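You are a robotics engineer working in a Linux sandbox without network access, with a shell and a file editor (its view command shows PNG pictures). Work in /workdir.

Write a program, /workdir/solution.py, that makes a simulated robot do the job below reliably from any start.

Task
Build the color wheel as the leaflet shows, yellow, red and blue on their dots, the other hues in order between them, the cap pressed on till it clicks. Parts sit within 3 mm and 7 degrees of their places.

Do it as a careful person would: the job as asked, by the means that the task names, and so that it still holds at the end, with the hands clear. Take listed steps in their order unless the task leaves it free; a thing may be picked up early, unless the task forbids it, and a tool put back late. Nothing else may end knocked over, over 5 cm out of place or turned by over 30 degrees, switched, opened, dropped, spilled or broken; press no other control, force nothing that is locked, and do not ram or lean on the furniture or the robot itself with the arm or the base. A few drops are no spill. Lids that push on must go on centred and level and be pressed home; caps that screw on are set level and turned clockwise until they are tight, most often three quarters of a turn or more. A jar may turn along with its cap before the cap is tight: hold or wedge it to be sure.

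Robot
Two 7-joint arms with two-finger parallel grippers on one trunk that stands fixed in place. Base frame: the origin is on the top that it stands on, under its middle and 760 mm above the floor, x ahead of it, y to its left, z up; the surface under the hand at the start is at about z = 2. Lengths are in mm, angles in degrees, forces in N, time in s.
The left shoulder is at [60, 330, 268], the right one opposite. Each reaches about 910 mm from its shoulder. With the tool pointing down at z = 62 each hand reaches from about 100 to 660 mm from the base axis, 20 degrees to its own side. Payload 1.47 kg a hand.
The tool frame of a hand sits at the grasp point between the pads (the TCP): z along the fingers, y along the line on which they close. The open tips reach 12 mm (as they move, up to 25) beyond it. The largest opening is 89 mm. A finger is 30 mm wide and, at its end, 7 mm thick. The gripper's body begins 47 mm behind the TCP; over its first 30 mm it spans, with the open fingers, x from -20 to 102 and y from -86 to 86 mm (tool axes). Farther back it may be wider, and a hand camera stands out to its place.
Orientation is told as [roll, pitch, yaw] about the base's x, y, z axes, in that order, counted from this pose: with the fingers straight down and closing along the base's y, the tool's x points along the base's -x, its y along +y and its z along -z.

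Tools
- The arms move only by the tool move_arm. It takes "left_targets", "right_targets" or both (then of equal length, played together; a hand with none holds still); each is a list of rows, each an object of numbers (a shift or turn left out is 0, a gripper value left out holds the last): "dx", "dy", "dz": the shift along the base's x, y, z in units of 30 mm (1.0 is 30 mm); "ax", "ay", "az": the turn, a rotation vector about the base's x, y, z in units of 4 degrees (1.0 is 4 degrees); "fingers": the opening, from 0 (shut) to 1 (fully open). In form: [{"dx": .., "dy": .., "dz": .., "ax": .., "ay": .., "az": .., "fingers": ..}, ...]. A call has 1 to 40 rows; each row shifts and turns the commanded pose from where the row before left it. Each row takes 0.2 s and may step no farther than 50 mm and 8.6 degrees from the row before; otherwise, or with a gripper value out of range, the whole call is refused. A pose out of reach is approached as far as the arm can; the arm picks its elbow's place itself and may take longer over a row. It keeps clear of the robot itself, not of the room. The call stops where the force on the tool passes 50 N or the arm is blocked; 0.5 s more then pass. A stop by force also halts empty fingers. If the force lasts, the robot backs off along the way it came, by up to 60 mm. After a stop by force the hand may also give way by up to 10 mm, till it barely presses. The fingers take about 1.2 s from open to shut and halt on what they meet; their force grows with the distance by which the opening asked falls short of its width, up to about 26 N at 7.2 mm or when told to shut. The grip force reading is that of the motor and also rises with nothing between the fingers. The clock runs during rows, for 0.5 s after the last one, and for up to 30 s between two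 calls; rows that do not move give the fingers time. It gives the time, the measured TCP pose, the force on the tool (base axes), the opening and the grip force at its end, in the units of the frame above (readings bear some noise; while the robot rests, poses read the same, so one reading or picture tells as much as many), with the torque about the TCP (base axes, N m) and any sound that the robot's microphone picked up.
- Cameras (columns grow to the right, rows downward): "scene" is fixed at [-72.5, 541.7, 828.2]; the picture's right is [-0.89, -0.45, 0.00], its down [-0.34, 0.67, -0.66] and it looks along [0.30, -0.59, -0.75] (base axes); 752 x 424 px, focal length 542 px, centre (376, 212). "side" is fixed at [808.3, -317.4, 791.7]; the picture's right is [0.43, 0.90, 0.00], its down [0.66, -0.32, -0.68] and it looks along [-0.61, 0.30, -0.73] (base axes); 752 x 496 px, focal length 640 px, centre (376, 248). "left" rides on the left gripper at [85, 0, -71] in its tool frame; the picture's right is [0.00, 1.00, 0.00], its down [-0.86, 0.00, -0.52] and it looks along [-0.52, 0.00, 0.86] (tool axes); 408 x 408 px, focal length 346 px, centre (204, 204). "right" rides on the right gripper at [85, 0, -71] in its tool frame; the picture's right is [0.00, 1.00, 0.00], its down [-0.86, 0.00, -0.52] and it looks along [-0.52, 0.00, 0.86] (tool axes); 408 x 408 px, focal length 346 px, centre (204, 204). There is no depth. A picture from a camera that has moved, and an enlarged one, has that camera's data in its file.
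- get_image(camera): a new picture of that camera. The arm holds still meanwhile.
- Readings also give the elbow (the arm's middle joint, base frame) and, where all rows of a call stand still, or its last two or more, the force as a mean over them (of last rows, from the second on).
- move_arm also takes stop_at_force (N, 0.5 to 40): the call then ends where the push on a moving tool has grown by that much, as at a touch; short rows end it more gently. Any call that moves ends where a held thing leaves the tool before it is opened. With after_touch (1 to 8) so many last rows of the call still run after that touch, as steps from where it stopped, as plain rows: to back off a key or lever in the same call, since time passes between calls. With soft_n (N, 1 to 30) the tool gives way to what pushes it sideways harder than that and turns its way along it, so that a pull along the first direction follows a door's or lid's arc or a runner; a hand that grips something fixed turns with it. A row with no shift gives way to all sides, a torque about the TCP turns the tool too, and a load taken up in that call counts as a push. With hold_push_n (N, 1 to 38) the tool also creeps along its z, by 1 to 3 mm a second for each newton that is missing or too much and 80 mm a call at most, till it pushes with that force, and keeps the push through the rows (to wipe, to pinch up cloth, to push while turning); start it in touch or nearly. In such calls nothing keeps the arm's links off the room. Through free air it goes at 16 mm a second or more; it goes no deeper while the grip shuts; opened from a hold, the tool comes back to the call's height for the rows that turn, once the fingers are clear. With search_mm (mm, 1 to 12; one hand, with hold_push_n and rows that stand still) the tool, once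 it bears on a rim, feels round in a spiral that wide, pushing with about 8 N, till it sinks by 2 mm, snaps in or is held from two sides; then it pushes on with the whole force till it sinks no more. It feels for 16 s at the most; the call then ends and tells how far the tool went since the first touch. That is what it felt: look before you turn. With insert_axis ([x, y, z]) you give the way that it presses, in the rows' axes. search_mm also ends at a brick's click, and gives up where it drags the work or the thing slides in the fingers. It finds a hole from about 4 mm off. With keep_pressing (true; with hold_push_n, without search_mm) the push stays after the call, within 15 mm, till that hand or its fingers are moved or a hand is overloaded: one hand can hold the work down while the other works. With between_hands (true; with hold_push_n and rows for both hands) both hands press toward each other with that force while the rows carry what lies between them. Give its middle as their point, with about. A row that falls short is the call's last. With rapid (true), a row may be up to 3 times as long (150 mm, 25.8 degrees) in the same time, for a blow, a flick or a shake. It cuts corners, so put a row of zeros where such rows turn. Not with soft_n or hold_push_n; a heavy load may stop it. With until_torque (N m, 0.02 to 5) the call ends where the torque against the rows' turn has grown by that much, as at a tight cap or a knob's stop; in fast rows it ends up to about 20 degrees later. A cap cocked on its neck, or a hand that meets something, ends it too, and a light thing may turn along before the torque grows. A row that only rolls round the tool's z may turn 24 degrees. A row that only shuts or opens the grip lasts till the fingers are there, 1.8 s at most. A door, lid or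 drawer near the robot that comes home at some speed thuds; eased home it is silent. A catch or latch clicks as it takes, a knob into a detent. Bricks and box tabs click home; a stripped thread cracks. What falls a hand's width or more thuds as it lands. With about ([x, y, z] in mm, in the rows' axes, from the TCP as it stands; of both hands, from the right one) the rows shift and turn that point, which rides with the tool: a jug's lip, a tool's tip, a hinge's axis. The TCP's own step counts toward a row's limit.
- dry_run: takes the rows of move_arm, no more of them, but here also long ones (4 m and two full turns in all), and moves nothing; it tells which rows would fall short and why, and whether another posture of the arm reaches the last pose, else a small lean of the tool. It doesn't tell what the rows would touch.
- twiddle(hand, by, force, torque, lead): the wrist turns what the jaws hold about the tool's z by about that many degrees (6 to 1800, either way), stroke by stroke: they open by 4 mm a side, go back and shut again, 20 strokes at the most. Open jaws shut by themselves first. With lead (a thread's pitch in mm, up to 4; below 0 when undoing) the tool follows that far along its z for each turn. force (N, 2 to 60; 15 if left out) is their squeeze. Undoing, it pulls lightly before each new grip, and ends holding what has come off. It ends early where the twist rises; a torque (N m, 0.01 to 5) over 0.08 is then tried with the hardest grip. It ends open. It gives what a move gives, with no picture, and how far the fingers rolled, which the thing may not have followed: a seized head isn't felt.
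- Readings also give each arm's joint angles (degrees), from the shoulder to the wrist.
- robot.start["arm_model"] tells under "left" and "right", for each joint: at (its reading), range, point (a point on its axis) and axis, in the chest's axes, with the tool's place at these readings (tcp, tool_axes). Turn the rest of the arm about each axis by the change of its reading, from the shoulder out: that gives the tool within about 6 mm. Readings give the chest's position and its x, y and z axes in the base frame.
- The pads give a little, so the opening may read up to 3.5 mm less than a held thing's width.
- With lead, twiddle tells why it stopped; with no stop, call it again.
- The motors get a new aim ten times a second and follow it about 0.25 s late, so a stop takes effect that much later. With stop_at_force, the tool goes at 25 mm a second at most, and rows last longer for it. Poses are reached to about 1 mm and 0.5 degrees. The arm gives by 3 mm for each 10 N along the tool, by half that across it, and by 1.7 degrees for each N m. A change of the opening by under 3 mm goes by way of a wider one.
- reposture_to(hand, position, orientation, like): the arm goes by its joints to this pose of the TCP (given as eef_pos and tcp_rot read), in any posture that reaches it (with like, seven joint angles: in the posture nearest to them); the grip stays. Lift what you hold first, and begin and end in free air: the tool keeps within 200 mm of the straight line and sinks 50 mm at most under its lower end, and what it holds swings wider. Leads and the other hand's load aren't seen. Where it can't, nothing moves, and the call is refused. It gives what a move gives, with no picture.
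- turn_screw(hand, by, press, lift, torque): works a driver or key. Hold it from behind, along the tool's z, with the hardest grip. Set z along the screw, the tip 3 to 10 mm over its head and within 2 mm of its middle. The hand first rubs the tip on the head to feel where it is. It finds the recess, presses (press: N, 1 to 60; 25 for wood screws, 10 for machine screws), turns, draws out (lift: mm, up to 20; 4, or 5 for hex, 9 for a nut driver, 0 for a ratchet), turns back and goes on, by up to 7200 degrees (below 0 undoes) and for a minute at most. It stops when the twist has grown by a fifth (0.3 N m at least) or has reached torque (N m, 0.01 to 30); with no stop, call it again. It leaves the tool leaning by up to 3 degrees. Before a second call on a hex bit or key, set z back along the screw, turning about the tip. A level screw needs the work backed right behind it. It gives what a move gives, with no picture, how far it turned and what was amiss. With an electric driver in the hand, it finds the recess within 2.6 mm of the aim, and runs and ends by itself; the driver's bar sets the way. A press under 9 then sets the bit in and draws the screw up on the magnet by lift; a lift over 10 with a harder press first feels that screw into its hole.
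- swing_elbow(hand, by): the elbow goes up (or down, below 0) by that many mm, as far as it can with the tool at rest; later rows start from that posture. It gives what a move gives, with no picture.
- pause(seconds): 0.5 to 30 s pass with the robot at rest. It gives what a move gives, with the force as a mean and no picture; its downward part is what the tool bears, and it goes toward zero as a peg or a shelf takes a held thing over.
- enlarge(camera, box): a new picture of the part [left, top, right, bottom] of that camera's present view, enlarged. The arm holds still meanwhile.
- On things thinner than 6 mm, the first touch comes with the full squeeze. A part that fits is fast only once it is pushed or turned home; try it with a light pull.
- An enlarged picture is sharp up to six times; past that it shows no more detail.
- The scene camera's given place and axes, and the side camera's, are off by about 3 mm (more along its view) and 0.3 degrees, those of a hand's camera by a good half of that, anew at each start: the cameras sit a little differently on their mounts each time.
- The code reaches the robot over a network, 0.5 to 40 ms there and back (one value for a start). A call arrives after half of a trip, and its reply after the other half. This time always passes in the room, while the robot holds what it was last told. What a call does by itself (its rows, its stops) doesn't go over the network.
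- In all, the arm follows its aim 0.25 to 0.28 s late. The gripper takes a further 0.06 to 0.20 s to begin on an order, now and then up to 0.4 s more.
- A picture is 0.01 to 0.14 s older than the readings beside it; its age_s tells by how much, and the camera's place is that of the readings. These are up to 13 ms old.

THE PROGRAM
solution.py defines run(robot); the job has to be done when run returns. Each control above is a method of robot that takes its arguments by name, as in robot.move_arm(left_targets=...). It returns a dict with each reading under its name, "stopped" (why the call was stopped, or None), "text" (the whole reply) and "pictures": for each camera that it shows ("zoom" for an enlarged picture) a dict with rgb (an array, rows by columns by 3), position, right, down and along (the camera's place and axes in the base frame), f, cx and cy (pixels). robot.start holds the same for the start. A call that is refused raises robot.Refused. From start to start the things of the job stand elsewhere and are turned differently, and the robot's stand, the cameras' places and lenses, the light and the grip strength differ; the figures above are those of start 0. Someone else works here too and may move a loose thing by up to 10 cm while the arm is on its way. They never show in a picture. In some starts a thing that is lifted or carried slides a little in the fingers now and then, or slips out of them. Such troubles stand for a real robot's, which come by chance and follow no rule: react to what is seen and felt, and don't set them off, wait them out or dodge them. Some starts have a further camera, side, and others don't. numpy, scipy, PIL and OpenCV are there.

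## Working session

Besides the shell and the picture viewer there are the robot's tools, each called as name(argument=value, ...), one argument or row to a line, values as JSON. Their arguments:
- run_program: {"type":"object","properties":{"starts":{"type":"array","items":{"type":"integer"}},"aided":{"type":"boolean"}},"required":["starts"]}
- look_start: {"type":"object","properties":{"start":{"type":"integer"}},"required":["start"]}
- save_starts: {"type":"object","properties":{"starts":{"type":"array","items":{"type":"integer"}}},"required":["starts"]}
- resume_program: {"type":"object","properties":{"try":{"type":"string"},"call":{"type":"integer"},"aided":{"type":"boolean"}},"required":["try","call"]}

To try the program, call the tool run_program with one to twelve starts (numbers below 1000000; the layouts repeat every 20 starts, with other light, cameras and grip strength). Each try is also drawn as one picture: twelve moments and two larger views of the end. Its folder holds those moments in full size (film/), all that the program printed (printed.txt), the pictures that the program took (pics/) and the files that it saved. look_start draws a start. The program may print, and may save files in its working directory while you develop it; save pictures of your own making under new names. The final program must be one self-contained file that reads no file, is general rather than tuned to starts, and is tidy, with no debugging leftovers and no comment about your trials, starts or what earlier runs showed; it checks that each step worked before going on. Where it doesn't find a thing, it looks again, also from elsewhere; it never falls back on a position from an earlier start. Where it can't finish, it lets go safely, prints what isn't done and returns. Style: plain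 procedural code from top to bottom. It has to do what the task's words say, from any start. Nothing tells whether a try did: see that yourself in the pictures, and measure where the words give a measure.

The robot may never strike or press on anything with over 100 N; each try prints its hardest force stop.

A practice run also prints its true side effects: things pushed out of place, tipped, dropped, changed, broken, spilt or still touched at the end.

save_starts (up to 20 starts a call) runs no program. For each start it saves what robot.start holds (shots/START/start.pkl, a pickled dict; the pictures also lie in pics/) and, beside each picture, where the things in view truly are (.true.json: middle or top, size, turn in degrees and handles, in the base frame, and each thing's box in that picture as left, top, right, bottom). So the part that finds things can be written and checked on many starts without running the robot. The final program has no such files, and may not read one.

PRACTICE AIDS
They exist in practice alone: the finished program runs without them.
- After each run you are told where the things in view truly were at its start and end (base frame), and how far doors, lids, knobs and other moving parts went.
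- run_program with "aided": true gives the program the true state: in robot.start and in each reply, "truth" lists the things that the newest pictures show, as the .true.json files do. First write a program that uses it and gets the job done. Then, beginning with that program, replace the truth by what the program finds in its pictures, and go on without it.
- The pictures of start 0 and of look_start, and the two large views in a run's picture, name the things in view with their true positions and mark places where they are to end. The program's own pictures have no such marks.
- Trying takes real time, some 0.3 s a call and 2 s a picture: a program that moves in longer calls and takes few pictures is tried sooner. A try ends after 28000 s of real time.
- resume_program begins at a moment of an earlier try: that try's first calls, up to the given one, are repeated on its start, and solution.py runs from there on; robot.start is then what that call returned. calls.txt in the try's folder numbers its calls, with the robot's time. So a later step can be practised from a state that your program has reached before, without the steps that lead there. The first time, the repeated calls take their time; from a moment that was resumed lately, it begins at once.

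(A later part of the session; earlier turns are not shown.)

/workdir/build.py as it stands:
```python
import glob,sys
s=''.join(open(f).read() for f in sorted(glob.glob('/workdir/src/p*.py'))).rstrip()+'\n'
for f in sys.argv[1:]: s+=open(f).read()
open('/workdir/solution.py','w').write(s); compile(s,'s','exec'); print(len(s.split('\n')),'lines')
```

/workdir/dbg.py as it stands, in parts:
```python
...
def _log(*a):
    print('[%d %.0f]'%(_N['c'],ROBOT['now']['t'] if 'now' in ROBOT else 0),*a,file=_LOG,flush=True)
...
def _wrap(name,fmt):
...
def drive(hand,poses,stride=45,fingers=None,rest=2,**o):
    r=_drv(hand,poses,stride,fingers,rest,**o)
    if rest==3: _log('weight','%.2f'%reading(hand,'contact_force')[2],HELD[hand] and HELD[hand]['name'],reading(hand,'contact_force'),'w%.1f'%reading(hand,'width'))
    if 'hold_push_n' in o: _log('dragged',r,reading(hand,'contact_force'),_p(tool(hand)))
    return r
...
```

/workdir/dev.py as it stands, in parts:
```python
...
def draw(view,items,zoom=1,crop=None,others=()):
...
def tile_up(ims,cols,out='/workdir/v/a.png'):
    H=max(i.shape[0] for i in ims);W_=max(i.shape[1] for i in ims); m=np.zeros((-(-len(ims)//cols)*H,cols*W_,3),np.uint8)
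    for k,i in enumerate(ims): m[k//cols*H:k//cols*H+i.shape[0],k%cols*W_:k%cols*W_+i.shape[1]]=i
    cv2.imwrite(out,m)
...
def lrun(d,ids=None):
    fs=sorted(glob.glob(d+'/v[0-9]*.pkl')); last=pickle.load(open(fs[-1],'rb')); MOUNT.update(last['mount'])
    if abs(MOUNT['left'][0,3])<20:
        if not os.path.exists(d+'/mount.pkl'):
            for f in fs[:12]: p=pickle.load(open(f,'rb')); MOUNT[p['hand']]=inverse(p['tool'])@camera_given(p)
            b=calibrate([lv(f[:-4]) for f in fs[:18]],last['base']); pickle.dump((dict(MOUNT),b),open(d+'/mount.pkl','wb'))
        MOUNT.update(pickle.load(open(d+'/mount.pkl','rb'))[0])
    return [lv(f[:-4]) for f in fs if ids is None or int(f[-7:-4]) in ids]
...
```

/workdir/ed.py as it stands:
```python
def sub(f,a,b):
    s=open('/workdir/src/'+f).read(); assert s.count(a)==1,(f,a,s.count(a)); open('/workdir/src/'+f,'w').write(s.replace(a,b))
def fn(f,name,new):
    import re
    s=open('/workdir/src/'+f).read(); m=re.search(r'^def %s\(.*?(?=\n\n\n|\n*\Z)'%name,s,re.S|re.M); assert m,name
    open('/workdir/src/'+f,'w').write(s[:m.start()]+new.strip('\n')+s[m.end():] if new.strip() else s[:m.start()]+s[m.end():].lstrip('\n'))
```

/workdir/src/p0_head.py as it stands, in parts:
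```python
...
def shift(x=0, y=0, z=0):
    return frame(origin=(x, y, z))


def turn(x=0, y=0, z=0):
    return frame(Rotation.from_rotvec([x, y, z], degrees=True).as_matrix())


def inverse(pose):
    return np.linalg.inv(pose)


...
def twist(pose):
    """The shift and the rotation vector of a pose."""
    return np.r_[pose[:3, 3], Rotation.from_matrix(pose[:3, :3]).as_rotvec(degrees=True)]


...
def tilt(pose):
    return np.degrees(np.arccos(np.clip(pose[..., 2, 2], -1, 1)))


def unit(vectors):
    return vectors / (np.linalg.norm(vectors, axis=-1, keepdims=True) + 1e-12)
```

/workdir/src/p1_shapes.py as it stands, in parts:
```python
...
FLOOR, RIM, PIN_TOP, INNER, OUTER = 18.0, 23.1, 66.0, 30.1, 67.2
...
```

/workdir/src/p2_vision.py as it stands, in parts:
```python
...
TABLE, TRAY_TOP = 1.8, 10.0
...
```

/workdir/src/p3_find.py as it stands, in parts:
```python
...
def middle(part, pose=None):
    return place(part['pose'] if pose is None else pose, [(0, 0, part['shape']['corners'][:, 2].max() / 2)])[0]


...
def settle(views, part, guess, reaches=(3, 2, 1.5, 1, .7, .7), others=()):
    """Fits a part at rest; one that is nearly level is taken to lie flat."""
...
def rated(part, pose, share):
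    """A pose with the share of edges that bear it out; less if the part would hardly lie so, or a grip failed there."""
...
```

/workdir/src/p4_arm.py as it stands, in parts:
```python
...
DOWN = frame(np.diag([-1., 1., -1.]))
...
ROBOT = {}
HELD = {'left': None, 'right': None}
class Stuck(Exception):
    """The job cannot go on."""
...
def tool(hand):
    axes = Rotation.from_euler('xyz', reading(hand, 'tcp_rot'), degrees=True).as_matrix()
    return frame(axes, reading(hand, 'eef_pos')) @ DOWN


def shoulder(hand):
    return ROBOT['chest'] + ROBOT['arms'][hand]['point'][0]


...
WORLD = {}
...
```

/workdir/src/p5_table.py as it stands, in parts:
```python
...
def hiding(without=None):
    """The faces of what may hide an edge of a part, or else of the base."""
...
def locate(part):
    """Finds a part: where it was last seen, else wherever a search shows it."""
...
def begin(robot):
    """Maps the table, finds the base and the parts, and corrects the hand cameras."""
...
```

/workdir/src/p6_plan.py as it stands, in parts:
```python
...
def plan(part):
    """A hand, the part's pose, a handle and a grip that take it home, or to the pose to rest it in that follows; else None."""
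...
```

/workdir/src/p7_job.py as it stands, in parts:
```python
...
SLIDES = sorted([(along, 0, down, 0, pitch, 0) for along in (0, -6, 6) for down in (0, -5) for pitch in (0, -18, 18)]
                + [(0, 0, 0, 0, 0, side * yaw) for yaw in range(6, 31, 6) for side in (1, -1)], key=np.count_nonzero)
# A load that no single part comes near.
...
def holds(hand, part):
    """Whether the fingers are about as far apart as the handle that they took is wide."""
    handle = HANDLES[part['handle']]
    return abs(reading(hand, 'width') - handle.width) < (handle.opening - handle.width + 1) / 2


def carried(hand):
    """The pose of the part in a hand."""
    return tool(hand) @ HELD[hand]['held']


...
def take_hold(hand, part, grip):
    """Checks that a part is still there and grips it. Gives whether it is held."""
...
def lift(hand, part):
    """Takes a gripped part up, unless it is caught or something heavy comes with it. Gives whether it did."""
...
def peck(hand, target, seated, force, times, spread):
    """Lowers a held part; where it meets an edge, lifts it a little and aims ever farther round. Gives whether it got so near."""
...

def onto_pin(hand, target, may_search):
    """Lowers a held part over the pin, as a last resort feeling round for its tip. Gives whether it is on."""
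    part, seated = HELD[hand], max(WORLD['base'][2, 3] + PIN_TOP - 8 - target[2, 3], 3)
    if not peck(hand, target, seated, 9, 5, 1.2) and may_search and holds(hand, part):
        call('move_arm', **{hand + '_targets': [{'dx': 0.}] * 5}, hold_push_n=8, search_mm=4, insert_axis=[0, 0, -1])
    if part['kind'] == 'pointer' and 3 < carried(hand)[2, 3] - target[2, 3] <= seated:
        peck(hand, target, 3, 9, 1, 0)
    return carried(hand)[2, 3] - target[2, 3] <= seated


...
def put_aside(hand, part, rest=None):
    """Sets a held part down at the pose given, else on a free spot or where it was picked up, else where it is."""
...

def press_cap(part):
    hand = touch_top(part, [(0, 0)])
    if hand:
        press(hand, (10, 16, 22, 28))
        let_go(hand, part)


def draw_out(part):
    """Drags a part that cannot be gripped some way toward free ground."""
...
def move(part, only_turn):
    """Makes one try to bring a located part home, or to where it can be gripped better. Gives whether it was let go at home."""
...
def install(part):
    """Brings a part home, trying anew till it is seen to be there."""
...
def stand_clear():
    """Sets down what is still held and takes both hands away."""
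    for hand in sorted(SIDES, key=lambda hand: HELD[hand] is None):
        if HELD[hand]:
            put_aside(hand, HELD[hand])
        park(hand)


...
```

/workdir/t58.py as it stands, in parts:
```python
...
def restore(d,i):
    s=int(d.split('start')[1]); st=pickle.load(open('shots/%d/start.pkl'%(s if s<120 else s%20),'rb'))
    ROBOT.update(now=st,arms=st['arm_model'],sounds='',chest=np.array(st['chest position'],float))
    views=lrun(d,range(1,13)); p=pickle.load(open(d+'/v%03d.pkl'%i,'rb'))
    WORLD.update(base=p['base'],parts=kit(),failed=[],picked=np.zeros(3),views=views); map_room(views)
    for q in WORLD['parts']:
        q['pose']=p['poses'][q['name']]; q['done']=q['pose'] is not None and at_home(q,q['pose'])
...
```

```bash
cd /workdir && grep -n "collar\|pointer\|onto_pin" runs/037_start158/log.txt | cut -c1-210 | head -40; n=$(grep -n "plan collar" runs/037_start158/log.txt | head -1 | cut -d: -f1); sed -n "$n,$((n+50))p" runs/037_start158/log.txt | grep -v " look \| travel " | cut -c1-200
```

```text
324:[747 1136] inspect collar 0.85 [ 225.9 -280.9   10.1] y-11.6 t0.1 mid [ 225.9 -280.9   21.9] v[173, 174]  
325:[747 1136] locate collar 275.6 mm 1.2 deg  
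326:[747 1136] plan collar right  lean 15 pitch 15 c[ 5.  0. 19.] rest None (2.1s)
329:[756 1152] weight 0.70 collar [-0.5 -0.5  0.7] w16.7
334:[766 1164] onto_pin True high -0.2 
337:[776 1180] stands_home True 0.72 collar v[179, 180] [0.4 0.1] 
338:[776 1180] install DONE collar (3.5s)
341:[782 1188] inspect pointer 0.77 [ 267.  -348.    15.8] y0.0 t0.0 mid [ 267.  -347.9   21.2] v[181, 182]  (5.6s)
342:[782 1188] locate pointer 347.2 mm 67.3 deg  (5.6s)
343:[782 1188] plan pointer right  lean 15 pitch 15 c[ 9.  0. 12.] rest None 
346:[791 1207] weight 0.20 pointer [ 0.4 -0.1  0.2] w22.1
354:[804 1223] onto_pin True high 9.7 
357:[814 1238] stands_home False 0.18 pointer v[187, 188] [0.3 0.1] 
364:[829 1259] stands_home False 0.17 pointer v[192, 193] [0.1 0.1] 
367:[835 1270] inspect pointer 0.22 [225.5 -14.   19.6] y72.0 t0.0 mid [225.5 -14.   25. ] v[194, 195]  (11.4s)
372:[847 1322] inspect pointer 0.35 [ 366.2 -380.     1.6] y96.5 t0.2 mid [ 366.2 -380.     7. ] v[198, 199]  (5.8s)
373:[847 1322] inspect pointer 0.35 [ 366.2 -380.     1.6] y96.5 t0.2 mid [ 366.2 -380.     7. ] v[198, 199]  (11.7s)
378:[862 1355] inspect pointer 0.37 [369.7  23.7  14.8] y90.3 t98.9 mid [375.   23.7  13.9] v[202, 203]  (5.5s)
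379:[862 1355] inspect pointer 0.37 [369.7  23.7  14.8] y90.3 t98.9 mid [375.   23.7  13.9] v[202, 203]  (11.6s)
384:[877 1392] inspect pointer 0.31 [353.9 183.5   9.8] y84.9 t0.0 mid [353.9 183.5  15.2] v[206, 207]  (5.5s)
385:[877 1392] inspect pointer 0.31 [353.9 183.5   9.8] y84.9 t0.0 mid [353.9 183.5  15.2] v[206, 207]  (12.8s)
406:[938 1509] inspect pointer 0.40 [ 367.9 -215.8   14.1] y89.9 t90.2 mid [ 373.3 -215.8   14.1] v[223, 224]  (5.7s)
411:[950 1543] inspect pointer 0.41 [ 369.2 -169.2   11.6] y96.1 t0.4 mid [ 369.2 -169.1   17. ] v[227, 228]  (5.9s)
412:[950 1543] inspect pointer 0.41 [ 369.2 -169.2   11.6] y96.1 t0.4 mid [ 369.2 -169.1   17. ] v[227, 228]  (14.0s)
415:[956 1557] inspect pointer 0.39 [ 365.8 -230.     3.3] y98.8 t0.1 mid [ 365.8 -230.     8.7] v[229, 230]  (5.0s)
422:[977 1600] inspect pointer 0.32 [ 366.1 -269.4    2.5] y81.0 t0.1 mid [ 366.1 -269.4    7.9] v[235, 236]  (6.4s)
431:[1001 1654] inspect pointer 0.41 [ 366.1 -227.6    4.2] y98.5 t7.8 mid [ 365.4 -227.8    9.5] v[243, 244]  (5.5s)
434:[1007 1670] inspect pointer 0.32 [ 366.9 -228.3    3.3] y99.4 t8.9 mid [ 366.1 -228.6    8.6] v[245, 246]  (6.2s)
437:[1013 1686] inspect pointer 0.40 [ 366.4 -227.5    3.1] y98.8 t7.0 mid [ 365.8 -227.6    8.5] v[247, 248]  (6.6s)
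444:[1034 1732] inspect pointer 0.35 [ 364.2 -396.4    1.6] y96.4 t0.1 mid [ 364.2 -396.4    7. ] v[253, 254]  (5.1s)
445:[1034 1732] inspect pointer 0.35 [ 364.2 -396.4    1.6] y96.4 t0.1 mid [ 364.2 -396.4    7. ] v[253, 254]  (9.6s)
466:[1081 1826] inspect pointer 0.38 [ 366.9 -203.7    3. ] y81.3 t7.7 mid [ 366.3 -203.5    8.4] v[266, 267]  (6.9s)
467:[1081 1826] inspect pointer 0.38 [ 366.9 -203.7    3. ] y81.3 t7.7 mid [ 366.3 -203.5    8.4] v[266, 267]  (12.4s)
488:[1149 1952] inspect pointer 0.60 [221.6  -7.   48.8] y53.1 t5.7 mid [221.1  -6.7  54.2] v[286, 287]  (13.7s)
489:[1149 1952] locate pointer 0.7 mm 14.3 deg [ 0.6  0.2  0.3 -1.  -6.7] (312.1s)
490:[1149 1952] plan pointer right  lean 6 pitch 0 c[ 0.  0. 11.] rest None 
496:[1168 1995] stands_home True 0.70 pointer v[289, 290] [0.4 0.3] 
497:[1168 1995] install DONE pointer (321.9s)
526:[1229 2107] onto_pin True high 1.2 
[747 1136] plan collar right  lean 15 pitch 15 c[ 5.  0. 19.] rest None (2.1s)
[751 1142] support 0.83 v[175] [ 225.9 -281.    10. ] y-124.2 t0.1 
[755 1150] take_hold True w16.7 
[756 1152] weight 0.70 collar [-0.5 -0.5  0.7] w16.7
[760 1156] held v176 True w16.7 s[87] n2 moved [-0.1 -0.2 -0.2  0.1 -0.1 -0. ] off [ -0.1   0.7  61.5  -0.1  -0.1 -30.1]
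[761 1156] base_in_place True 0.77 [-0.3  0.1 -0.2 -0.1  0.1 -0. ]
[764 1158] held v178 True w16.7 s[43 40] n38 moved [ 0.   0.2 -0.  -0.3 -0.1  0.1] off [  0.5   0.   46.8  -0.1   0.1 -30. ]
[766 1164] lower high -0.2 off [-0.1  0.1  0. ] F[-0.3  0.8  3.1] 
[766 1164] onto_pin True high -0.2 
[776 1180] stands_home True 0.72 collar v[179, 180] [0.4 0.1] 
[776 1180] install DONE collar (3.5s)
[782 1188] inspect pointer 0.77 [ 267.  -348.    15.8] y0.0 t0.0 mid [ 267.  -347.9   21.2] v[181, 182]  (5.6s)
[782 1188] locate pointer 347.2 mm 67.3 deg  (5.6s)
[782 1188] plan pointer right  lean 15 pitch 15 c[ 9.  0. 12.] rest None 
[786 1197] support 0.81 v[183] [ 267.  -348.    15.7] y0.0 t0.1 
[790 1205] take_hold True w22.1 
[791 1207] weight 0.20 pointer [ 0.4 -0.1  0.2] w22.1
[795 1211] held v184 True w22.1 s[23 30] n58 moved [-2.   0.1  1.1 -0.1  0.2  0.1] off [  2.3   1.   36.8   0.3  -0.  179.9]
[796 1211] base_in_place True 0.81 [ 0.1 -0.1 -0.3 -0.1 -0.   0.1]
[799 1214] held v186 True w22.1 s[18 26] n58 moved [-0.   0.1  0.   0.1  0.1 -0. ] off [ -0.2   0.2  22.5   0.4   0.1 179.9]
[801 1218] lower high 10.6 off [ 3.4  0.2 -0.1] F[-0.1 -0.1  1.3] 
[802 1219] lower high 11.0 off [ 4.   0.1 -0.1] F[-0.4 -0.1  1. ] 
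[804 1223] lower high 9.7 off [ 0.7  0.2 -0. ] F[0.2 1.  1.4] 
[804 1223] peck False 
[804 1223] onto_pin True high 9.7 
[814 1238] stands_home False 0.18 pointer v[187, 188] [0.3 0.1] 
[823 1250] follow_base [222.3  -6.7   1.7] y-112.5 t1.2 0.86 
[829 1259] stands_home False 0.17 pointer v[192, 193] [0.1 0.1] 
[835 1270] inspect pointer 0.22 [225.5 -14.   19.6] y72.0 t0.0 mid [225.5 -14.   25. ] v[194, 195]  (11.4s)
[847 1322] inspect pointer 0.35 [ 366.2 -380.     1.6] y96.5 t0.2 mid [ 366.2 -380.     7. ] v[198, 199]  (5.8s)
[847 1322] inspect pointer 0.35 [ 366.2 -380.     1.6] y96.5 t0.2 mid [ 366.2 -380.     7. ] v[198, 199]  (11.7s)
```

```bash
cd /workdir && for d in runs/03[3-7]_start*; do [ -f $d/log.txt ] && awk -v d=$d '/plan pointer/{p=1} /plan cap/{p=0} p&&/ lower | onto_pin /{printf "%s %s %s %s %s | ", $3,$4,$5,$6,""} END{print d}' $d/log.txt; done | cut -c1-220
```

```text
runs/036_start0
lower high -0.3 off  | onto_pin True high -0.3  | runs/036_start14
lower high -0.1 off  | onto_pin True high -0.1  | runs/036_start17
runs/036_start5
lower high 0.1 off  | onto_pin True high 0.1  | runs/036_start8
runs/036_start9
lower high -0.2 off  | onto_pin True high -0.2  | runs/037_start156
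runs/037_start157
lower high 10.6 off  | lower high 11.0 off  | lower high 9.7 off  | onto_pin True high 9.7  | runs/037_start158
lower high -0.6 off  | onto_pin True high -0.6  | runs/037_start159
lower high 0.1 off  | onto_pin True high 0.1  | runs/037_start160
lower high -0.1 off  | onto_pin True high -0.1  | runs/037_start161
lower high -0.0 off  | onto_pin True high -0.0  | runs/037_start162
lower high 0.4 off  | onto_pin True high 0.4  | runs/037_start163
lower high 0.0 off  | onto_pin True high 0.0  | runs/037_start174
lower high -0.4 off  | onto_pin True high -0.4  | runs/037_start175
lower high 0.0 off  | onto_pin True high 0.0  | runs/037_start177
lower high 0.4 off  | onto_pin True high 0.4  | runs/037_start179
```

```bash
cd /workdir && cat t65.py | head -40; cat t58.py | head -40; cat dev.py | head -50
```

```text
from t58 import *
import dev
for d,i,g in (('9',152,(236.8,-330.5,9.8,159.5)),('9',162,(234.7,-329.8,9.8,160.3)),('0',222,(267.5,-368.4,9.8,28.5)),('0',177,(261.7,-364,14,17))):
    d='runs/036_start'+d; restore(d,i); part=WORLD['parts'][-2]; vs=lrun(d,[i,i+1]); dev.close_views=lambda *a:vs
    s,p,_=inspect(part,shift(*g[:3])@turn(z=g[3]),False); print(d,i,round(s,2),middle(part,p),tilt(p))
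    globals().setdefault('ims',[]).extend(draw(v,[(part['shape'],p)],crop=(middle(part,p),70,300)) for v in vs)
tile_up(ims,4)
from dev import *
def restore(d,i):
    s=int(d.split('start')[1]); st=pickle.load(open('shots/%d/start.pkl'%(s if s<120 else s%20),'rb'))
    ROBOT.update(now=st,arms=st['arm_model'],sounds='',chest=np.array(st['chest position'],float))
    views=lrun(d,range(1,13)); p=pickle.load(open(d+'/v%03d.pkl'%i,'rb'))
    WORLD.update(base=p['base'],parts=kit(),failed=[],picked=np.zeros(3),views=views); map_room(views)
    for q in WORLD['parts']:
        q['pose']=p['poses'][q['name']]; q['done']=q['pose'] is not None and at_home(q,q['pose'])
def com(form):
    P=[];W=[]
    for s in form['solids']:
        h=ConvexHull(s); c=s.mean(0)
        for t in h.simplices: P.append((s[t].sum(0)+c)/4); W.append(abs(np.linalg.det(s[t]-c))/6)
    return np.average(P,0,W)
def stable(form):
    c=com(form); out=[]
    for pl in faces(form['corners']):
        n=pl[:3]; h=-(n@c+pl[3]); foot=c+h*n; F=faces(form['corners'])
        if (F[:,:3]@foot+F[:,3]).max()<2e-2 and all(n@m<.99 for m,_ in out): out.append((n,h))
    return out
def fall(form,pose):
    """quasi-static roll to a stable face"""
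    c=com(form); n=-pose[2,:3].copy(); V=form['corners']-c
    for i in range(3000):
        g=V[(V@n).argmax()]; g=g-n*(g@n); n=unit(n-.003*unit(g))
    R=Rotation.align_vectors([(0,0,-1)],[pose[:3,:3]@n])[0].as_matrix()
    T=frame(R@pose[:3,:3]); low=place(pose,form['corners'])[:,2].min()
    T[:2,3]=place(pose,[c])[0,:2]-place(T,[c])[0,:2]; T[2,3]=low-place(T,form['corners'])[:,2].min(); return T
if __name__=='__main__':
    rng=np.random.default_rng(0)
    for k,f in SHAPES.items():
        R=Rotation.random(150,1); res=collections.Counter()
        for r in R:
            T=fall(f,frame(r.as_matrix())); n=-T[2,:3]; res[(int(round(tilt(T)/5)*5),int(round(np.degrees(np.arctan2(abs(n[1]),n[0]))/15)*15) if 5<tilt(T)<175 and k not in('cap','collar') else 0)]+=1
        print(k,com(f),sorted(res.items()))
import pickle,glob,time,sys,os
_src=''.join(open(f).read() for f in sorted(glob.glob('/workdir/src/p*.py')))
exec(compile(_src,'solution','exec'))
np.set_printoptions(suppress=True,linewidth=200,precision=2)
def lv(f,hand=None):
    p=pickle.load(open(f+'.pkl','rb'))
    if 'tool' not in p: p['tool']=frame(Rotation.from_euler('xyz',p['rot'],degrees=True).as_matrix()@np.diag([-1.,1,-1]),p['tcp'])
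    GAIN.update(p.get('gain',{h:np.ones(3) for h in SIDES}))
    v=make_view(p,p.get('hand',hand),p['tool'],p['width']); v['p']=p; v['name']=f; return v
def draw(view,items,zoom=1,crop=None,others=()):
    im=np.ascontiguousarray((255*np.clip(view['rgb'],0,1)**.7).astype(np.uint8)[:,:,::-1]); o=np.zeros(2)
    if crop is not None:
        c,d=project(view,[crop[0]]); h=max(8,int(crop[1]*view['f']/d[0])); o=c[0].round()-h; zoom=crop[2]/(2*h)
        im=cv2.warpAffine(im,np.array([[zoom,0,(-o[0]+.5)*zoom-.5],[0,zoom,(-o[1]+.5)*zoom-.5]]),(crop[2],crop[2]),flags=cv2.INTER_CUBIC)
    elif zoom!=1: im=cv2.resize(im,None,fx=zoom,fy=zoom,interpolation=cv2.INTER_CUBIC)
    for form,pose in items:
        P,_,_,ol=visible_edges(view,form,pose,others)
        for u,k in zip(project(view,P)[0],ol): cv2.circle(im,tuple((((u-o+.5)*zoom-.5)*8).round().astype(int)),7,(255,255,255) if k else (255,255,0),-1,cv2.LINE_AA,3)
    return im
def tile_up(ims,cols,out='/workdir/v/a.png'):
    H=max(i.shape[0] for i in ims);W_=max(i.shape[1] for i in ims); m=np.zeros((-(-len(ims)//cols)*H,cols*W_,3),np.uint8)
    for k,i in enumerate(ims): m[k//cols*H:k//cols*H+i.shape[0],k%cols*W_:k%cols*W_+i.shape[1]]=i
    cv2.imwrite(out,m)
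def label(im,s): cv2.putText(im,str(s),(3,13),0,.42,(0,255,255),1); return im
def true_pose(t): return shift(t['centre'][0],t['centre'][1],t['centre'][2]-t['size'][2]/2)@turn(z=t['yaw']+90)
def lrun(d,ids=None):
    fs=sorted(glob.glob(d+'/v[0-9]*.pkl')); last=pickle.load(open(fs[-1],'rb')); MOUNT.update(last['mount'])
    if abs(MOUNT['left'][0,3])<20:
        if not os.path.exists(d+'/mount.pkl'):
            for f in fs[:12]: p=pickle.load(open(f,'rb')); MOUNT[p['hand']]=inverse(p['tool'])@camera_given(p)
            b=calibrate([lv(f[:-4]) for f in fs[:18]],last['base']); pickle.dump((dict(MOUNT),b),open(d+'/mount.pkl','wb'))
        MOUNT.update(pickle.load(open(d+'/mount.pkl','rb'))[0])
    return [lv(f[:-4]) for f in fs if ids is None or int(f[-7:-4]) in ids]
MOUNT.update({h:frame(np.array([(0, 1, 0), (-.8554, 0, -.518), (-.518, 0, .8554)]).T, (85, 0, -71)) for h in SIDES}); LENS=MOUNT['left'].copy()
```

```bash
cd /workdir && cat > t70.py <<'E'
from t58 import *
d='runs/037_start158'; ims=[]
for i in (187,192,194):
    restore(d,i); part=WORLD['parts'][-2]; vs=lrun(d,[i,i+1]); home=WORLD['base']@part['home']; others=hiding(part)
    t=time.time()
    found=[(rated(part,*settle(vs,part,home@shift(z=h)@turn(y=p),others=others)),h,p) for h in (0,6,12,18) for p in (-20,-10,0,10,20)]
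    found.sort(key=lambda o:-o[0][0])
    for (s,p),h,pi in found[:3]: print(i,round(s,2),h,pi,twist(inverse(home)@p),round(time.time()-t,1))
    ims+= [draw(v,[(part['shape'],found[0][0][1])],crop=(middle(part,home),70,330)) for v in vs]
tile_up(ims,3)
E
OMP_NUM_THREADS=1 python t70.py
```

```text
187 0.22 0 0 [ 0.85  0.08 -0.54 -1.13  0.16  0.2 ] 3.7
187 0.21 0 10 [ 1.12 -0.27  1.   -1.12  0.18  0.03] 3.7
187 0.05 12 0 [-2.13 -0.1  13.22 -1.14  0.24  2.38] 3.7
192 0.16 0 0 [-0.66 -0.31  0.14 -1.16  0.13 -0.66] 3.2
192 0.16 0 10 [ 0.43  0.54  1.56 -1.15  0.1   1.06] 3.2
192 0.11 12 -20 [ -0.37   0.08  13.39  -0.48 -32.92  -0.5 ] 3.2
194 0.21 12 -20 [ -0.06   0.22  14.58   1.32 -36.3    0.55] 3.4
194 0.16 0 0 [ 0.97 -1.93  0.68 -1.16  0.12 -2.41] 3.4
194 0.15 0 10 [-0.26  0.91  0.84 -1.16  0.14  1.06] 3.4
```

View /workdir/v/a.png

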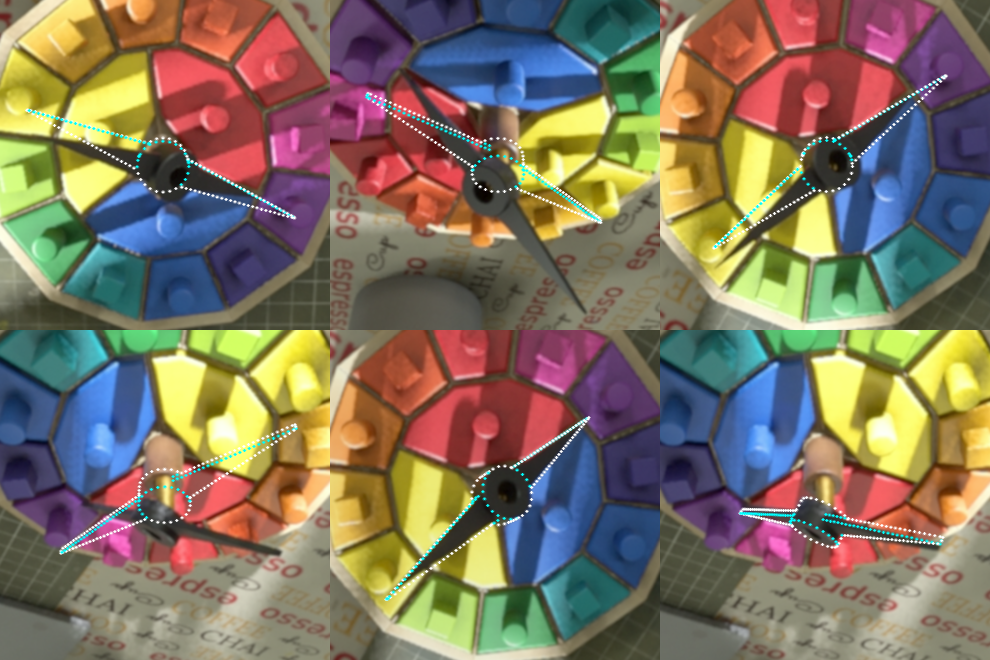

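```bash
cd /workdir && for d in runs/0*_start*; do [ -f $d/log.txt ] && awk -v d=$d '/plan pointer/{p=1} /plan cap|plan collar/{p=0} p&&/ lower /{s=s" L"$5; if($5>3)h=1} p&&/ onto_pin /{s=s" "$4} p&&/stands_home/&&/pointer/{s=s" home:"$4} END{if(h)print d,s}' $d/log.txt; done | cut -c1-260; echo; grep -l "plan pointer" runs/0*_start*/log.txt | wc -l; cat x6.py | head -70
```

```text
runs/024_start34  L16.1 True
runs/037_start158  L10.6 L11.0 L9.7 True home:False home:False home:True

34

# ======== rig: drops
_lift=lift; _rng=np.random.default_rng(); _D={'todo':set(),'until':1e9}
_call2=call
def call(control,**k):
    if ROBOT['now']['t']>_D['until']: _D['until']=1e9; raise Stuck('rig time')
    return _call2(control,**k)
def lift(hand,part):
    r=_lift(hand,part)
    if r and part['name'] in _D['todo']:
        _D['todo'].discard(part['name']); T=tool(hand)
        xy=(WORLD['base'][:2,3]-T[:2,3])*_rng.uniform(0,.45)
        drive(hand,[shift(*xy,-15)@T@turn(*_rng.choice([-1,1],2)*_rng.uniform(15,30,2))],20); _log('RIGDROP',part['name'],_p(carried(hand)))
        set_fingers(hand,45); set_fingers(hand,0)
    return r
def build(robot):
    begin(robot); P={p['name']:p for p in WORLD['parts']}
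    hand=nearest_first(WORLD['base'][:3,3])[0]; make_room(hand)
    g=upright(hand,place(WORLD['base'],[(0,0,PIN_TOP+5)])[0],0)
    if _rng.random()<.5 and travel(hand,shift(z=60)@g,25):
        drive(hand,[g],5); _log('pin width',set_fingers(hand,0)); P['cap'].update(held=np.eye(4),handle='cap'); _log('pinlift',_lift(hand,P['cap']) if HELD.update({hand:dict(P['cap'])}) is None else 0)
        HELD[hand]=None; drive(hand,[g],2,stop_at_force=12); let_go(hand,P['cap']); follow_base()
    names=['red center piece','red tile','green tile','amber tile','collar','pointer','cap']
    _D['todo']=set(names)-{'collar',_rng.choice(['pointer','cap'])}
    global press
    _pr=press
    def press(hand,forces):
        if len(forces)>2: _pr(hand,forces)
    for n in names:
        _D['until']=ROBOT['now']['t']+520
        try: install(P[n])
        except Stuck as e:
            _log('RIGFAIL',n,e); _D['until']=1e9; stand_clear()
            if P[n]['on_pin']: break
    _D['until']=1e9
```

```bash
cd /workdir && rm -rf src_bak13 && cp -r src src_bak13 && python - <<'E'
from ed import *
fn('src/p7_job.py','onto_pin','''def onto_pin(hand, target, may_search):
    """Lowers a held part over the pin, as a last resort feeling round for its tip. Gives whether it is on."""
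    part = HELD[hand]
    seated = PIN_TOP - 8 - RIM if part['kind'] == 'collar' else 3
    if not peck(hand, target, seated, 9, 5, 1.2) and may_search and holds(hand, part):
        call('move_arm', **{hand + '_targets': [{'dx': 0.}] * 5}, hold_push_n=8, search_mm=4, insert_axis=[0, 0, -1])
    return carried(hand)[2, 3] - target[2, 3] <= seated
''')
sub('src/p7_job.py','''                + [(0, 0, 0, 0, 0, side * yaw) for yaw in range(6, 31, 6) for side in (1, -1)], key=np.count_nonzero)''','''                + [(0, 0, 0, 0, side * 36, 0) for side in (1, -1)]
                + [(0, 0, 0, 0, 0, side * yaw) for yaw in range(6, 31, 6) for side in (1, -1)], key=np.count_nonzero)''')
sub('src/p7_job.py','''def press_cap(part):
''','''def press_cap(part):
    """Presses a cap that sits loose on the pin with shut fingertips."""
''')
E
cat > x8.py <<'E'

# ======== rig: pointer bias, cap press, drag
_rng=np.random.default_rng(); _D={'bias':None,'until':1e9}
_call2=call
def call(control,**k):
    if ROBOT['now']['t']>_D['until']: _D['until']=1e9; raise Stuck('rig time')
    return _call2(control,**k)
_op=onto_pin
def onto_pin(hand,target,m):
    if _D['bias'] is not None:
        b=_D['bias']; _D['bias']=None; _log('RIGBIAS',b)
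        target=target@shift(b); drive(hand,[shift(*b*target[:3,0])@tool(hand)],2)
    return _op(hand,target,m)
def build(robot):
    global press, way_out
    begin(robot); P={p['name']:p for p in WORLD['parts']}; p=P['pointer']
    _pr=press
    def press(hand,forces):
        if len(forces)>2: _pr(hand,forces)
    try:
        install(P['collar']); locate(p)
        for b in (2.6,-2.6,3.6,-3.6,1.8):
            _D.update(until=ROBOT['now']['t']+300,bias=b)
            p['done']=move(p,False); install(p)
        _D['until']=ROBOT['now']['t']+250; install(P['cap'])
    except Stuck as e:
        _log('RIGFAIL',e); _D['until']=1e9; stand_clear()
    _D['until']=ROBOT['now']['t']+420
    tiles=[q for q in WORLD['parts'] if 'tile' in q['kind'] and q['pose'] is not None]
    t=tiles[0]; locate(t); hand='left'; col=shoulder(hand)[:2]
    way=plan(t); h,t['pose'],t['handle'],grip,rest=way
    if take_hold(h,t,grip) and lift(h,t):
        spot=col+165*unit(np.array([1,-.55]))
        put_aside(h,t,shift(*spot,TABLE)); locate(t); _wo=way_out
        for k in range(3):
            d=middle(t)[:2]-col; r=np.linalg.norm(d); _log('RIG r',r)
            if r>108:
                way_out=lambda part:-unit(d)*min(r-100,40)
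                draw_out(t); locate(t)
        way_out=_wo; _log('RIG r',np.linalg.norm(middle(t)[:2]-col))
    install(t); _D['until']=1e9
E
grep -n "touch_top\|draw_out\|best_touch\|press_cap" dbg.py; cat >> dbg.py <<'E'
_wrap('best_touch',lambda r,p,o:'%s %s'%(r[0],r[1] is not None and '%s lean %.0f'%(r[1][:3,3].round(1),tilt(r[1]@DOWN))))
E
python build.py dbg.py x8.py
```

```text
67:_wrap('press_cap',lambda r,p:repr(ROBOT['sounds']))
78:_wrap('touch_top',lambda r,p,o:'%s %s'%(r,r and (_p(tool(r)),reading(r,'contact_force'))))
1911 lines
Traceback (most recent call last):
  File "<stdin>", line 2, in <module>
  File "/workdir/ed.py", line 5, in fn
    s=open('/workdir/src/'+f).read(); m=re.search(r'^def %s\(.*?(?=\n\n\n|\n*\Z)'%name,s,re.S|re.M); assert m,name
      ~~~~^^^^^^^^^^^^^^^^^^^
FileNotFoundError: [Errno 2] No such file or directory: '/workdir/src/src/p7_job.py'
```

run_program(
  starts=[158,9,17],
  aided=true,
)

```text
start 158: the program crashed; ended at 256 s after 158 calls; force stops 0; side effects: wheel pointer is still touched; picture: runs/040_start158/film.png
truly, at the start (base frame, mm): color wheel base middle [222.0, -6.0, 34.0], turned 158.0 degrees; yellow tile middle [267.0, 265.0, 23.0], turned -90.0 degrees; amber tile middle [320.0, 201.0, 21.0], turned -15.0 degrees; orange tile middle [209.0, 320.0, 23.0], turned 90.0 degrees; vermilion tile middle [325.0, 375.0, 21.0], turned -80.0 degrees; red tile middle [202.0, 181.0, 23.0], turned -100.0 degrees; magenta tile middle [325.0, 320.0, 21.0], turned -105.0 degrees; violet tile middle [181.0, 416.0, 19.0], turned -7.0 degrees; indigo tile middle [267.0, 320.0, 21.0], turned -98.0 degrees; blue tile middle [325.0, 265.0, 23.0], turned 80.0 degrees; teal tile middle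 [167.0, 241.0, 17.0], turned -89.0 degrees; green tile middle [267.0, 210.0, 23.0], turned 90.0 degrees; lime tile middle [267.0, 375.0, 21.0], turned 80.0 degrees; yellow center piece middle [265.0, -213.0, 23.0], turned -90.0 degrees; red center piece middle [323.0, -213.0, 23.0], turned -90.0 degrees; blue center piece middle [207.0, -213.0, 23.0], turned -90.0 degrees
truly, at the end (base frame, mm): color wheel base middle [223.0, -5.0, 34.0], turned 158.0 degrees; yellow tile middle [267.0, 265.0, 23.0], turned -90.0 degrees; amber tile middle [320.0, 201.0, 21.0], turned -15.0 degrees; orange tile middle [209.0, 320.0, 23.0], turned 90.0 degrees; vermilion tile middle [325.0, 375.0, 21.0], turned -80.0 degrees; red tile middle [202.0, 181.0, 23.0], turned -100.0 degrees; magenta tile middle [325.0, 320.0, 21.0], turned -105.0 degrees; violet tile middle [181.0, 416.0, 19.0], turned -7.0 degrees; indigo tile middle [267.0, 320.0, 21.0], turned -98.0 degrees; blue tile middle [325.0, 265.0, 23.0], turned 80.0 degrees; teal tile middle [167.0, 241.0, 17.0], turned -89.0 degrees; green tile middle [267.0, 210.0, 23.0], turned 90.0 degrees; lime tile middle [267.0, 375.0, 21.0], turned 80.0 degrees; yellow center piece middle [265.0, -213.0, 23.0], turned -90.0 degrees; red center piece middle [323.0, -213.0, 23.0], turned -90.0 degrees; blue center piece middle [207.0, -213.0, 23.0], turned -90.0 degrees
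Traceback (most recent call last):
  File "solution.py", line 1786, in run
    step()
    ~~~~^^
  File "solution.py", line 1784, in <lambda>
    for step in (lambda: build(robot), stand_clear):
                         ~~~~~^^^^^^^
  File "solution.py", line 1893, in build
    p['done']=move(p,False); install(p)
              ~~~~^^^^^^^^^
  File "solution.py", line 1729, in move
    elif rest is not None or not put_home(hand, part):
                                 ~~~~~~~~^^^^^^^^^^^^
  File "solution.py", line 1654, in put_home
    if not trust_base and not base_in_place(hand, part):
                              ~~~~~~~~~~~~~^^^^^^^^^^^^
  File "solution.py", line 1844, in base_in_place
    b=WORLD['base']; r=_bip(h,p); _log('base_in_place','%s %.2f %s'%(r,_N['fit'][1],twist(inverse(b)@_N['fit'][0]).round(1))); return r
                       ~~~~^^^^^
  File "solution.py", line 1556, in base_in_place
    set_base(WORLD['base'] @ untwist(off * (.9, .9, 0, 0, 0, .9)))
    ~~~~~~~~^^^^^^^^^^^^^^^^^^^^^^^^^^^^^^^^^^^^^^^^^^^^^^^^^^^^^^
  File "solution.py", line 1093, in set_base
    part['pose'] = pose @ inverse(WORLD['base']) @ part['pose']
                   ~~~~~~~~~~~~~~~~~~~~~~~~~~~~~~^~~~~~~~~~~~~~
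ValueError: matmul: Input operand 1 does not have enough dimensions (has 0, gufunc core with signature (n?,k),(k,m?)->(n?,m?) requires 1)

start 9: the program crashed; ended at 251 s after 155 calls; force stops 0; side effects: wheel pointer is still touched; picture: runs/040_start9/film.png
truly, at the start (base frame, mm): color wheel base middle [240.0, -69.0, 34.0], turned -179.0 degrees; yellow tile middle [267.0, 165.0, 23.0], turned -90.0 degrees; amber tile middle [333.0, 95.0, 21.0], turned 25.0 degrees; orange tile middle [209.0, 220.0, 23.0], turned 90.0 degrees; vermilion tile middle [325.0, 275.0, 21.0], turned -80.0 degrees; red tile middle [209.0, 110.0, 23.0], turned -105.0 degrees; magenta tile middle [325.0, 220.0, 21.0], turned -105.0 degrees; violet tile middle [213.0, 294.0, 23.0], turned 175.0 degrees; indigo tile middle [267.0, 220.0, 21.0], turned -98.0 degrees; blue tile middle [325.0, 165.0, 23.0], turned 80.0 degrees; teal tile middle [209.0, 165.0, 21.0], turned -80.0 degrees; green tile middle [267.0, 110.0, 23.0], turned 90.0 degrees; lime tile middle [267.0, 275.0, 21.0], turned 80.0 degrees; yellow center piece middle [265.0, -290.0, 23.0], turned -94.0 degrees; red center piece middle [322.0, -294.0, 23.0], turned -94.0 degrees; blue center piece middle [179.0, -274.0, 23.0], turned -150.0 degrees
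truly, at the end (base frame, mm): color wheel base middle [240.0, -71.0, 34.0], turned -179.0 degrees; yellow tile middle [267.0, 165.0, 23.0], turned -90.0 degrees; amber tile middle [333.0, 95.0, 21.0], turned 25.0 degrees; orange tile middle [209.0, 220.0, 23.0], turned 90.0 degrees; vermilion tile middle [325.0, 275.0, 21.0], turned -80.0 degrees; red tile middle [209.0, 110.0, 23.0], turned -105.0 degrees; magenta tile middle [325.0, 220.0, 21.0], turned -105.0 degrees; violet tile middle [213.0, 294.0, 23.0], turned 175.0 degrees; indigo tile middle [267.0, 220.0, 21.0], turned -98.0 degrees; blue tile middle [325.0, 165.0, 23.0], turned 80.0 degrees; teal tile middle [209.0, 165.0, 21.0], turned -80.0 degrees; green tile middle [267.0, 110.0, 23.0], turned 90.0 degrees; lime tile middle [267.0, 275.0, 21.0], turned 80.0 degrees; yellow center piece middle [265.0, -290.0, 23.0], turned -94.0 degrees; red center piece middle [322.0, -294.0, 23.0], turned -94.0 degrees; blue center piece middle [179.0, -274.0, 23.0], turned -150.0 degrees
Traceback (most recent call last):
  File "solution.py", line 1786, in run
    step()
    ~~~~^^
  File "solution.py", line 1784, in <lambda>
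    for step in (lambda: build(robot), stand_clear):
                         ~~~~~^^^^^^^
  File "solution.py", line 1893, in build
    p['done']=move(p,False); install(p)
              ~~~~^^^^^^^^^
  File "solution.py", line 1729, in move
    elif rest is not None or not put_home(hand, part):
                                 ~~~~~~~~^^^^^^^^^^^^
  File "solution.py", line 1655, in put_home
    follow_base(OTHER[hand])
    ~~~~~~~~~~~^^^^^^^^^^^^^
  File "solution.py", line 1818, in g
    t=_time.process_time(); r=f(*a,**k); s=fmt(r,*a,**k)
                              ~^^^^^^^^
  File "solution.py", line 1113, in follow_base
    close = study_base([hand], lambda: last, lambda: find_base(views_of(hand, last[:3, 3], 390)), lambda: find_base(survey()))
  File "solution.py", line 1100, in study_base
    set_base(guess())
    ~~~~~~~~^^^^^^^^^
  File "solution.py", line 1093, in set_base
    part['pose'] = pose @ inverse(WORLD['base']) @ part['pose']
                   ~~~~~~~~~~~~~~~~~~~~~~~~~~~~~~^~~~~~~~~~~~~~
ValueError: matmul: Input operand 1 does not have enough dimensions (has 0, gufunc core with signature (n?,k),(k,m?)->(n?,m?) requires 1)

start 17: the program crashed; ended at 569 s after 297 calls; force stops 0; side effects: wheel pointer is still touched; picture: runs/040_start17/film.png
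truly, at the start (base frame, mm): color wheel base middle [268.0, -194.0, 35.0], turned -89.0 degrees; yellow tile middle [267.0, 65.0, 23.0], turned -90.0 degrees; amber tile middle [363.0, -31.0, 18.0], turned -107.0 degrees; orange tile middle [209.0, 120.0, 23.0], turned 90.0 degrees; vermilion tile middle [331.0, 192.0, 21.0], turned -96.0 degrees; red tile middle [185.0, -35.0, 17.0], turned -81.0 degrees; magenta tile middle [342.0, 125.0, 21.0], turned 96.0 degrees; violet tile middle [162.0, 182.0, 18.0], turned 75.0 degrees; indigo tile middle [267.0, 120.0, 21.0], turned -98.0 degrees; blue tile middle [325.0, 65.0, 23.0], turned 80.0 degrees; teal tile middle [208.0, 23.0, 21.0], turned -9.0 degrees; green tile middle [290.0, -28.0, 20.0], turned 33.0 degrees; lime tile middle [267.0, 175.0, 21.0], turned 80.0 degrees; yellow center piece middle [268.0, -346.0, 20.0], turned -88.0 degrees; red center piece middle [316.0, -435.0, 23.0], turned 179.0 degrees; blue center piece middle [207.0, -413.0, 23.0], turned -90.0 degrees
truly, at the end (base frame, mm): color wheel base middle [270.0, -194.0, 35.0], turned -89.0 degrees; yellow tile middle [267.0, 65.0, 23.0], turned -90.0 degrees; amber tile middle [363.0, -31.0, 18.0], turned -107.0 degrees; orange tile middle [209.0, 120.0, 23.0], turned 90.0 degrees; vermilion tile middle [331.0, 192.0, 21.0], turned -96.0 degrees; red tile middle [185.0, -35.0, 17.0], turned -81.0 degrees; magenta tile middle [342.0, 125.0, 21.0], turned 96.0 degrees; violet tile middle [162.0, 182.0, 18.0], turned 75.0 degrees; indigo tile middle [267.0, 120.0, 21.0], turned -98.0 degrees; blue tile middle [325.0, 65.0, 23.0], turned 80.0 degrees; teal tile middle [208.0, 23.0, 21.0], turned -9.0 degrees; green tile middle [290.0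, -28.0, 20.0], turned 33.0 degrees; lime tile middle [267.0, 175.0, 21.0], turned 80.0 degrees; yellow center piece middle [268.0, -346.0, 20.0], turned -88.0 degrees; red center piece middle [316.0, -435.0, 23.0], turned 179.0 degrees; blue center piece middle [207.0, -413.0, 23.0], turned -90.0 degrees
Traceback (most recent call last):
  File "solution.py", line 1786, in run
    step()
    ~~~~^^
  File "solution.py", line 1784, in <lambda>
    for step in (lambda: build(robot), stand_clear):
                         ~~~~~^^^^^^^
  File "solution.py", line 1893, in build
    p['done']=move(p,False); install(p)
              ~~~~^^^^^^^^^
  File "solution.py", line 1729, in move
    elif rest is not None or not put_home(hand, part):
                                 ~~~~~~~~^^^^^^^^^^^^
  File "solution.py", line 1654, in put_home
    if not trust_base and not base_in_place(hand, part):
                              ~~~~~~~~~~~~~^^^^^^^^^^^^
  File "solution.py", line 1844, in base_in_place
    b=WORLD['base']; r=_bip(h,p); _log('base_in_place','%s %.2f %s'%(r,_N['fit'][1],twist(inverse(b)@_N['fit'][0]).round(1))); return r
                       ~~~~^^^^^
  File "solution.py", line 1556, in base_in_place
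    set_base(WORLD['base'] @ untwist(off * (.9, .9, 0, 0, 0, .9)))
    ~~~~~~~~^^^^^^^^^^^^^^^^^^^^^^^^^^^^^^^^^^^^^^^^^^^^^^^^^^^^^^
  File "solution.py", line 1093, in set_base
    part['pose'] = pose @ inverse(WORLD['base']) @ part['pose']
                   ~~~~~~~~~~~~~~~~~~~~~~~~~~~~~~^~~~~~~~~~~~~~
ValueError: matmul: Input operand 1 does not have enough dimensions (has 0, gufunc core with signature (n?,k),(k,m?)->(n?,m?) requires 1)
```

```bash
cd /workdir && for s in 158 9 17; do echo == $s; awk '/RIGBIAS/{p=1} p' runs/040_start$s/log.txt | grep -v " look \| travel \|weight\|support" | cut -c1-170 | head -32; done; sed -n '/^def set_base/,/^def study_base/p;/^def note_parts/,/^def begin/p' src/p5_table.py
```

```text
== 158
[125 209] RIGBIAS 2.6
[127 212] lower high 17.4 off [ 0.8 -0.6  0.3] F[ 0.5  0.  -0.1] 
[129 215] lower high 17.0 off [ 0.3  0.1 -0.2] F[-0.3  0.3  0.5] 
[131 217] lower high 16.9 off [0.3 0.7 0.3] F[-1.2  0.1 -0.5] 
[134 223] lower high -0.1 off [-2.1 -0.9 -0.1] F[-3.3 -2.6  5.6] 
[134 223] onto_pin True high -0.1 
[144 238] stands_home True 0.71 pointer v[34, 35] [0.9 0.2] 
[144 238] install DONE pointer 
[144 238] plan pointer right  lean 1 pitch 0 c[ 0.  0. 11.] rest None 
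[151 249] feel short 1.2 F[ 0.5 -0.3 -0.1] 
[152 250] take_hold True w22.4 
[157 255] held v37 True w22.4 s[29 24] n58 moved [-0.2 -0.8  0.4  0.2  0.2  1.3] off [ 0.3 -0.4 37.4 -0.3  0.3 -1.3]
== 9
[124 203] RIGBIAS 2.6
[127 209] lower high -0.5 off [ 0.5  0.  -0.3] F[0.1 1.1 3.7] 
[127 209] onto_pin True high -0.5 
[137 225] stands_home True 0.69 pointer v[34, 35] [1.4 0.1] 
[137 225] install DONE pointer 
[137 225] plan pointer left  lean 1 pitch 0 c[ 0.  0. 11.] rest None 
[149 246] take_hold True w22.0 
[154 250] held v37 True w22.0 s[37 39] n58 moved [-0.3  0.1 -0.2  0.3  0.1 -0.1] off [-0.5  0.4 38.3  0.2  0.1  0.2]
[155 250] base_in_place False 0.92 [2.1 0.1 0.3 0.1 0.1 0. ]
== 17
[221 446] RIGBIAS 2.6
[224 450] lower high 10.5 off [-0.8  0.2  0.4] F[-2.8  1.1  1.9] 
[225 451] lower high 10.5 off [-0.6  0.2  0.3] F[-0.8  0.1  0.4] 
[227 454] lower high 10.1 off [ 0.6 -0.1 -0.2] F[-1.3  0.4  0.3] 
[227 454] peck False 
[227 454] onto_pin True high 10.1 
[237 470] stands_home False 0.32 pointer v[59, 60] [1.  0.3] 
[246 483] follow_base [ 270.4 -193.8    2.2] y1.1 t0.1 0.89 
[252 493] stands_home False 0.33 pointer v[64, 65] [0.3 0.3] 
[258 503] inspect pointer 0.67 [ 270.1 -193.8   48.8] y6.9 t0.1 mid [ 270.1 -193.8   54.2] v[66, 67]  (13.7s)
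[258 503] locate pointer 0.5 mm 5.9 deg [-0.2 -0.1 -0.5  0.2  0.1] (13.7s)
[258 503] plan pointer left  lean 0 pitch 0 c[ 0.  0. 11.] rest None 
[270 536] take_hold True w21.9 
[271 537] swivel  
[281 553] stands_home True 0.83 pointer v[69, 70] [0.3 0. ] 
[281 553] install DONE pointer (16.2s)
[281 553] plan pointer left  lean 0 pitch 0 c[ 0.  0. 11.] rest None 
[289 565] take_hold True w22.1 
[294 569] held v72 True w22.1 s[87] n2 moved [-0.2 -0.   0.  -0.5  0.2  1.6] off [-0.5 -0.2 36.5 -0.3 -0.2 -1.6]
def set_base(pose):
    """Takes the base to be at this pose, with the parts that are in it."""
    for part in WORLD['parts']:
        if part['done']:
            part['pose'] = pose @ inverse(WORLD['base']) @ part['pose']
    WORLD['base'] = pose


def study_base(hands, *guesses):
def note_parts(views):
    """Notes where the views show the parts that are still to go in."""
    loose = [part for part in WORLD['parts'] if not part['done']]
    for part in loose:
        part['pose'] = None
    for part in loose:
        part['pose'] = next(iter(likely_poses(views, part, .3)), None)


def resurvey():
    """Looks over the whole table again, for things may have been moved."""
    follow_base()
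    note_parts(survey())
    return WORLD['views']


def begin(robot):
```

```bash
cd /workdir && python - <<'E'
from ed import *
fn('p7_job.py','onto_pin','''def onto_pin(hand, target, may_search):
    """Lowers a held part over the pin, as a last resort feeling round for its tip. Gives whether it is on."""
    part = HELD[hand]
    seated = PIN_TOP - 8 - RIM if part['kind'] == 'collar' else 3
    if not peck(hand, target, seated, 9, 5, 1.2) and may_search and holds(hand, part):
        call('move_arm', **{hand + '_targets': [{'dx': 0.}] * 5}, hold_push_n=8, search_mm=4, insert_axis=[0, 0, -1])
    return carried(hand)[2, 3] - target[2, 3] <= seated''')
sub('p7_job.py','''                + [(0, 0, 0, 0, 0, side * yaw) for yaw in range(6, 31, 6) for side in (1, -1)], key=np.count_nonzero)''','''                + [(0, 0, 0, 0, side * 36, 0) for side in (1, -1)]
                + [(0, 0, 0, 0, 0, side * yaw) for yaw in range(6, 31, 6) for side in (1, -1)], key=np.count_nonzero)''')
sub('p7_job.py','''def press_cap(part):
''','''def press_cap(part):
    """Presses a cap that sits loose on the pin with shut fingertips."""
''')
E
diff src_bak13/p7_job.py src/p7_job.py; sed -i "s/p\['done'\]=move(p,False); install(p)/p['done']=False; p['done']=move(p,False); install(p)/; s/for b in (2.6,-2.6,3.6,-3.6,1.8)/for b in (2.4,-2.6,1.8)/" x8.py && python build.py dbg.py x8.py
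```

```text
4a5
>                 + [(0, 0, 0, 0, side * 36, 0) for side in (1, -1)]
173c174,175
<     part, seated = HELD[hand], max(WORLD['base'][2, 3] + PIN_TOP - 8 - target[2, 3], 3)
---
>     part = HELD[hand]
>     seated = PIN_TOP - 8 - RIM if part['kind'] == 'collar' else 3
176,177d177
<     if part['kind'] == 'pointer' and 3 < carried(hand)[2, 3] - target[2, 3] <= seated:
<         peck(hand, target, 3, 9, 1, 0)
245a246
>     """Presses a cap that sits loose on the pin with shut fingertips."""
1912 lines
```

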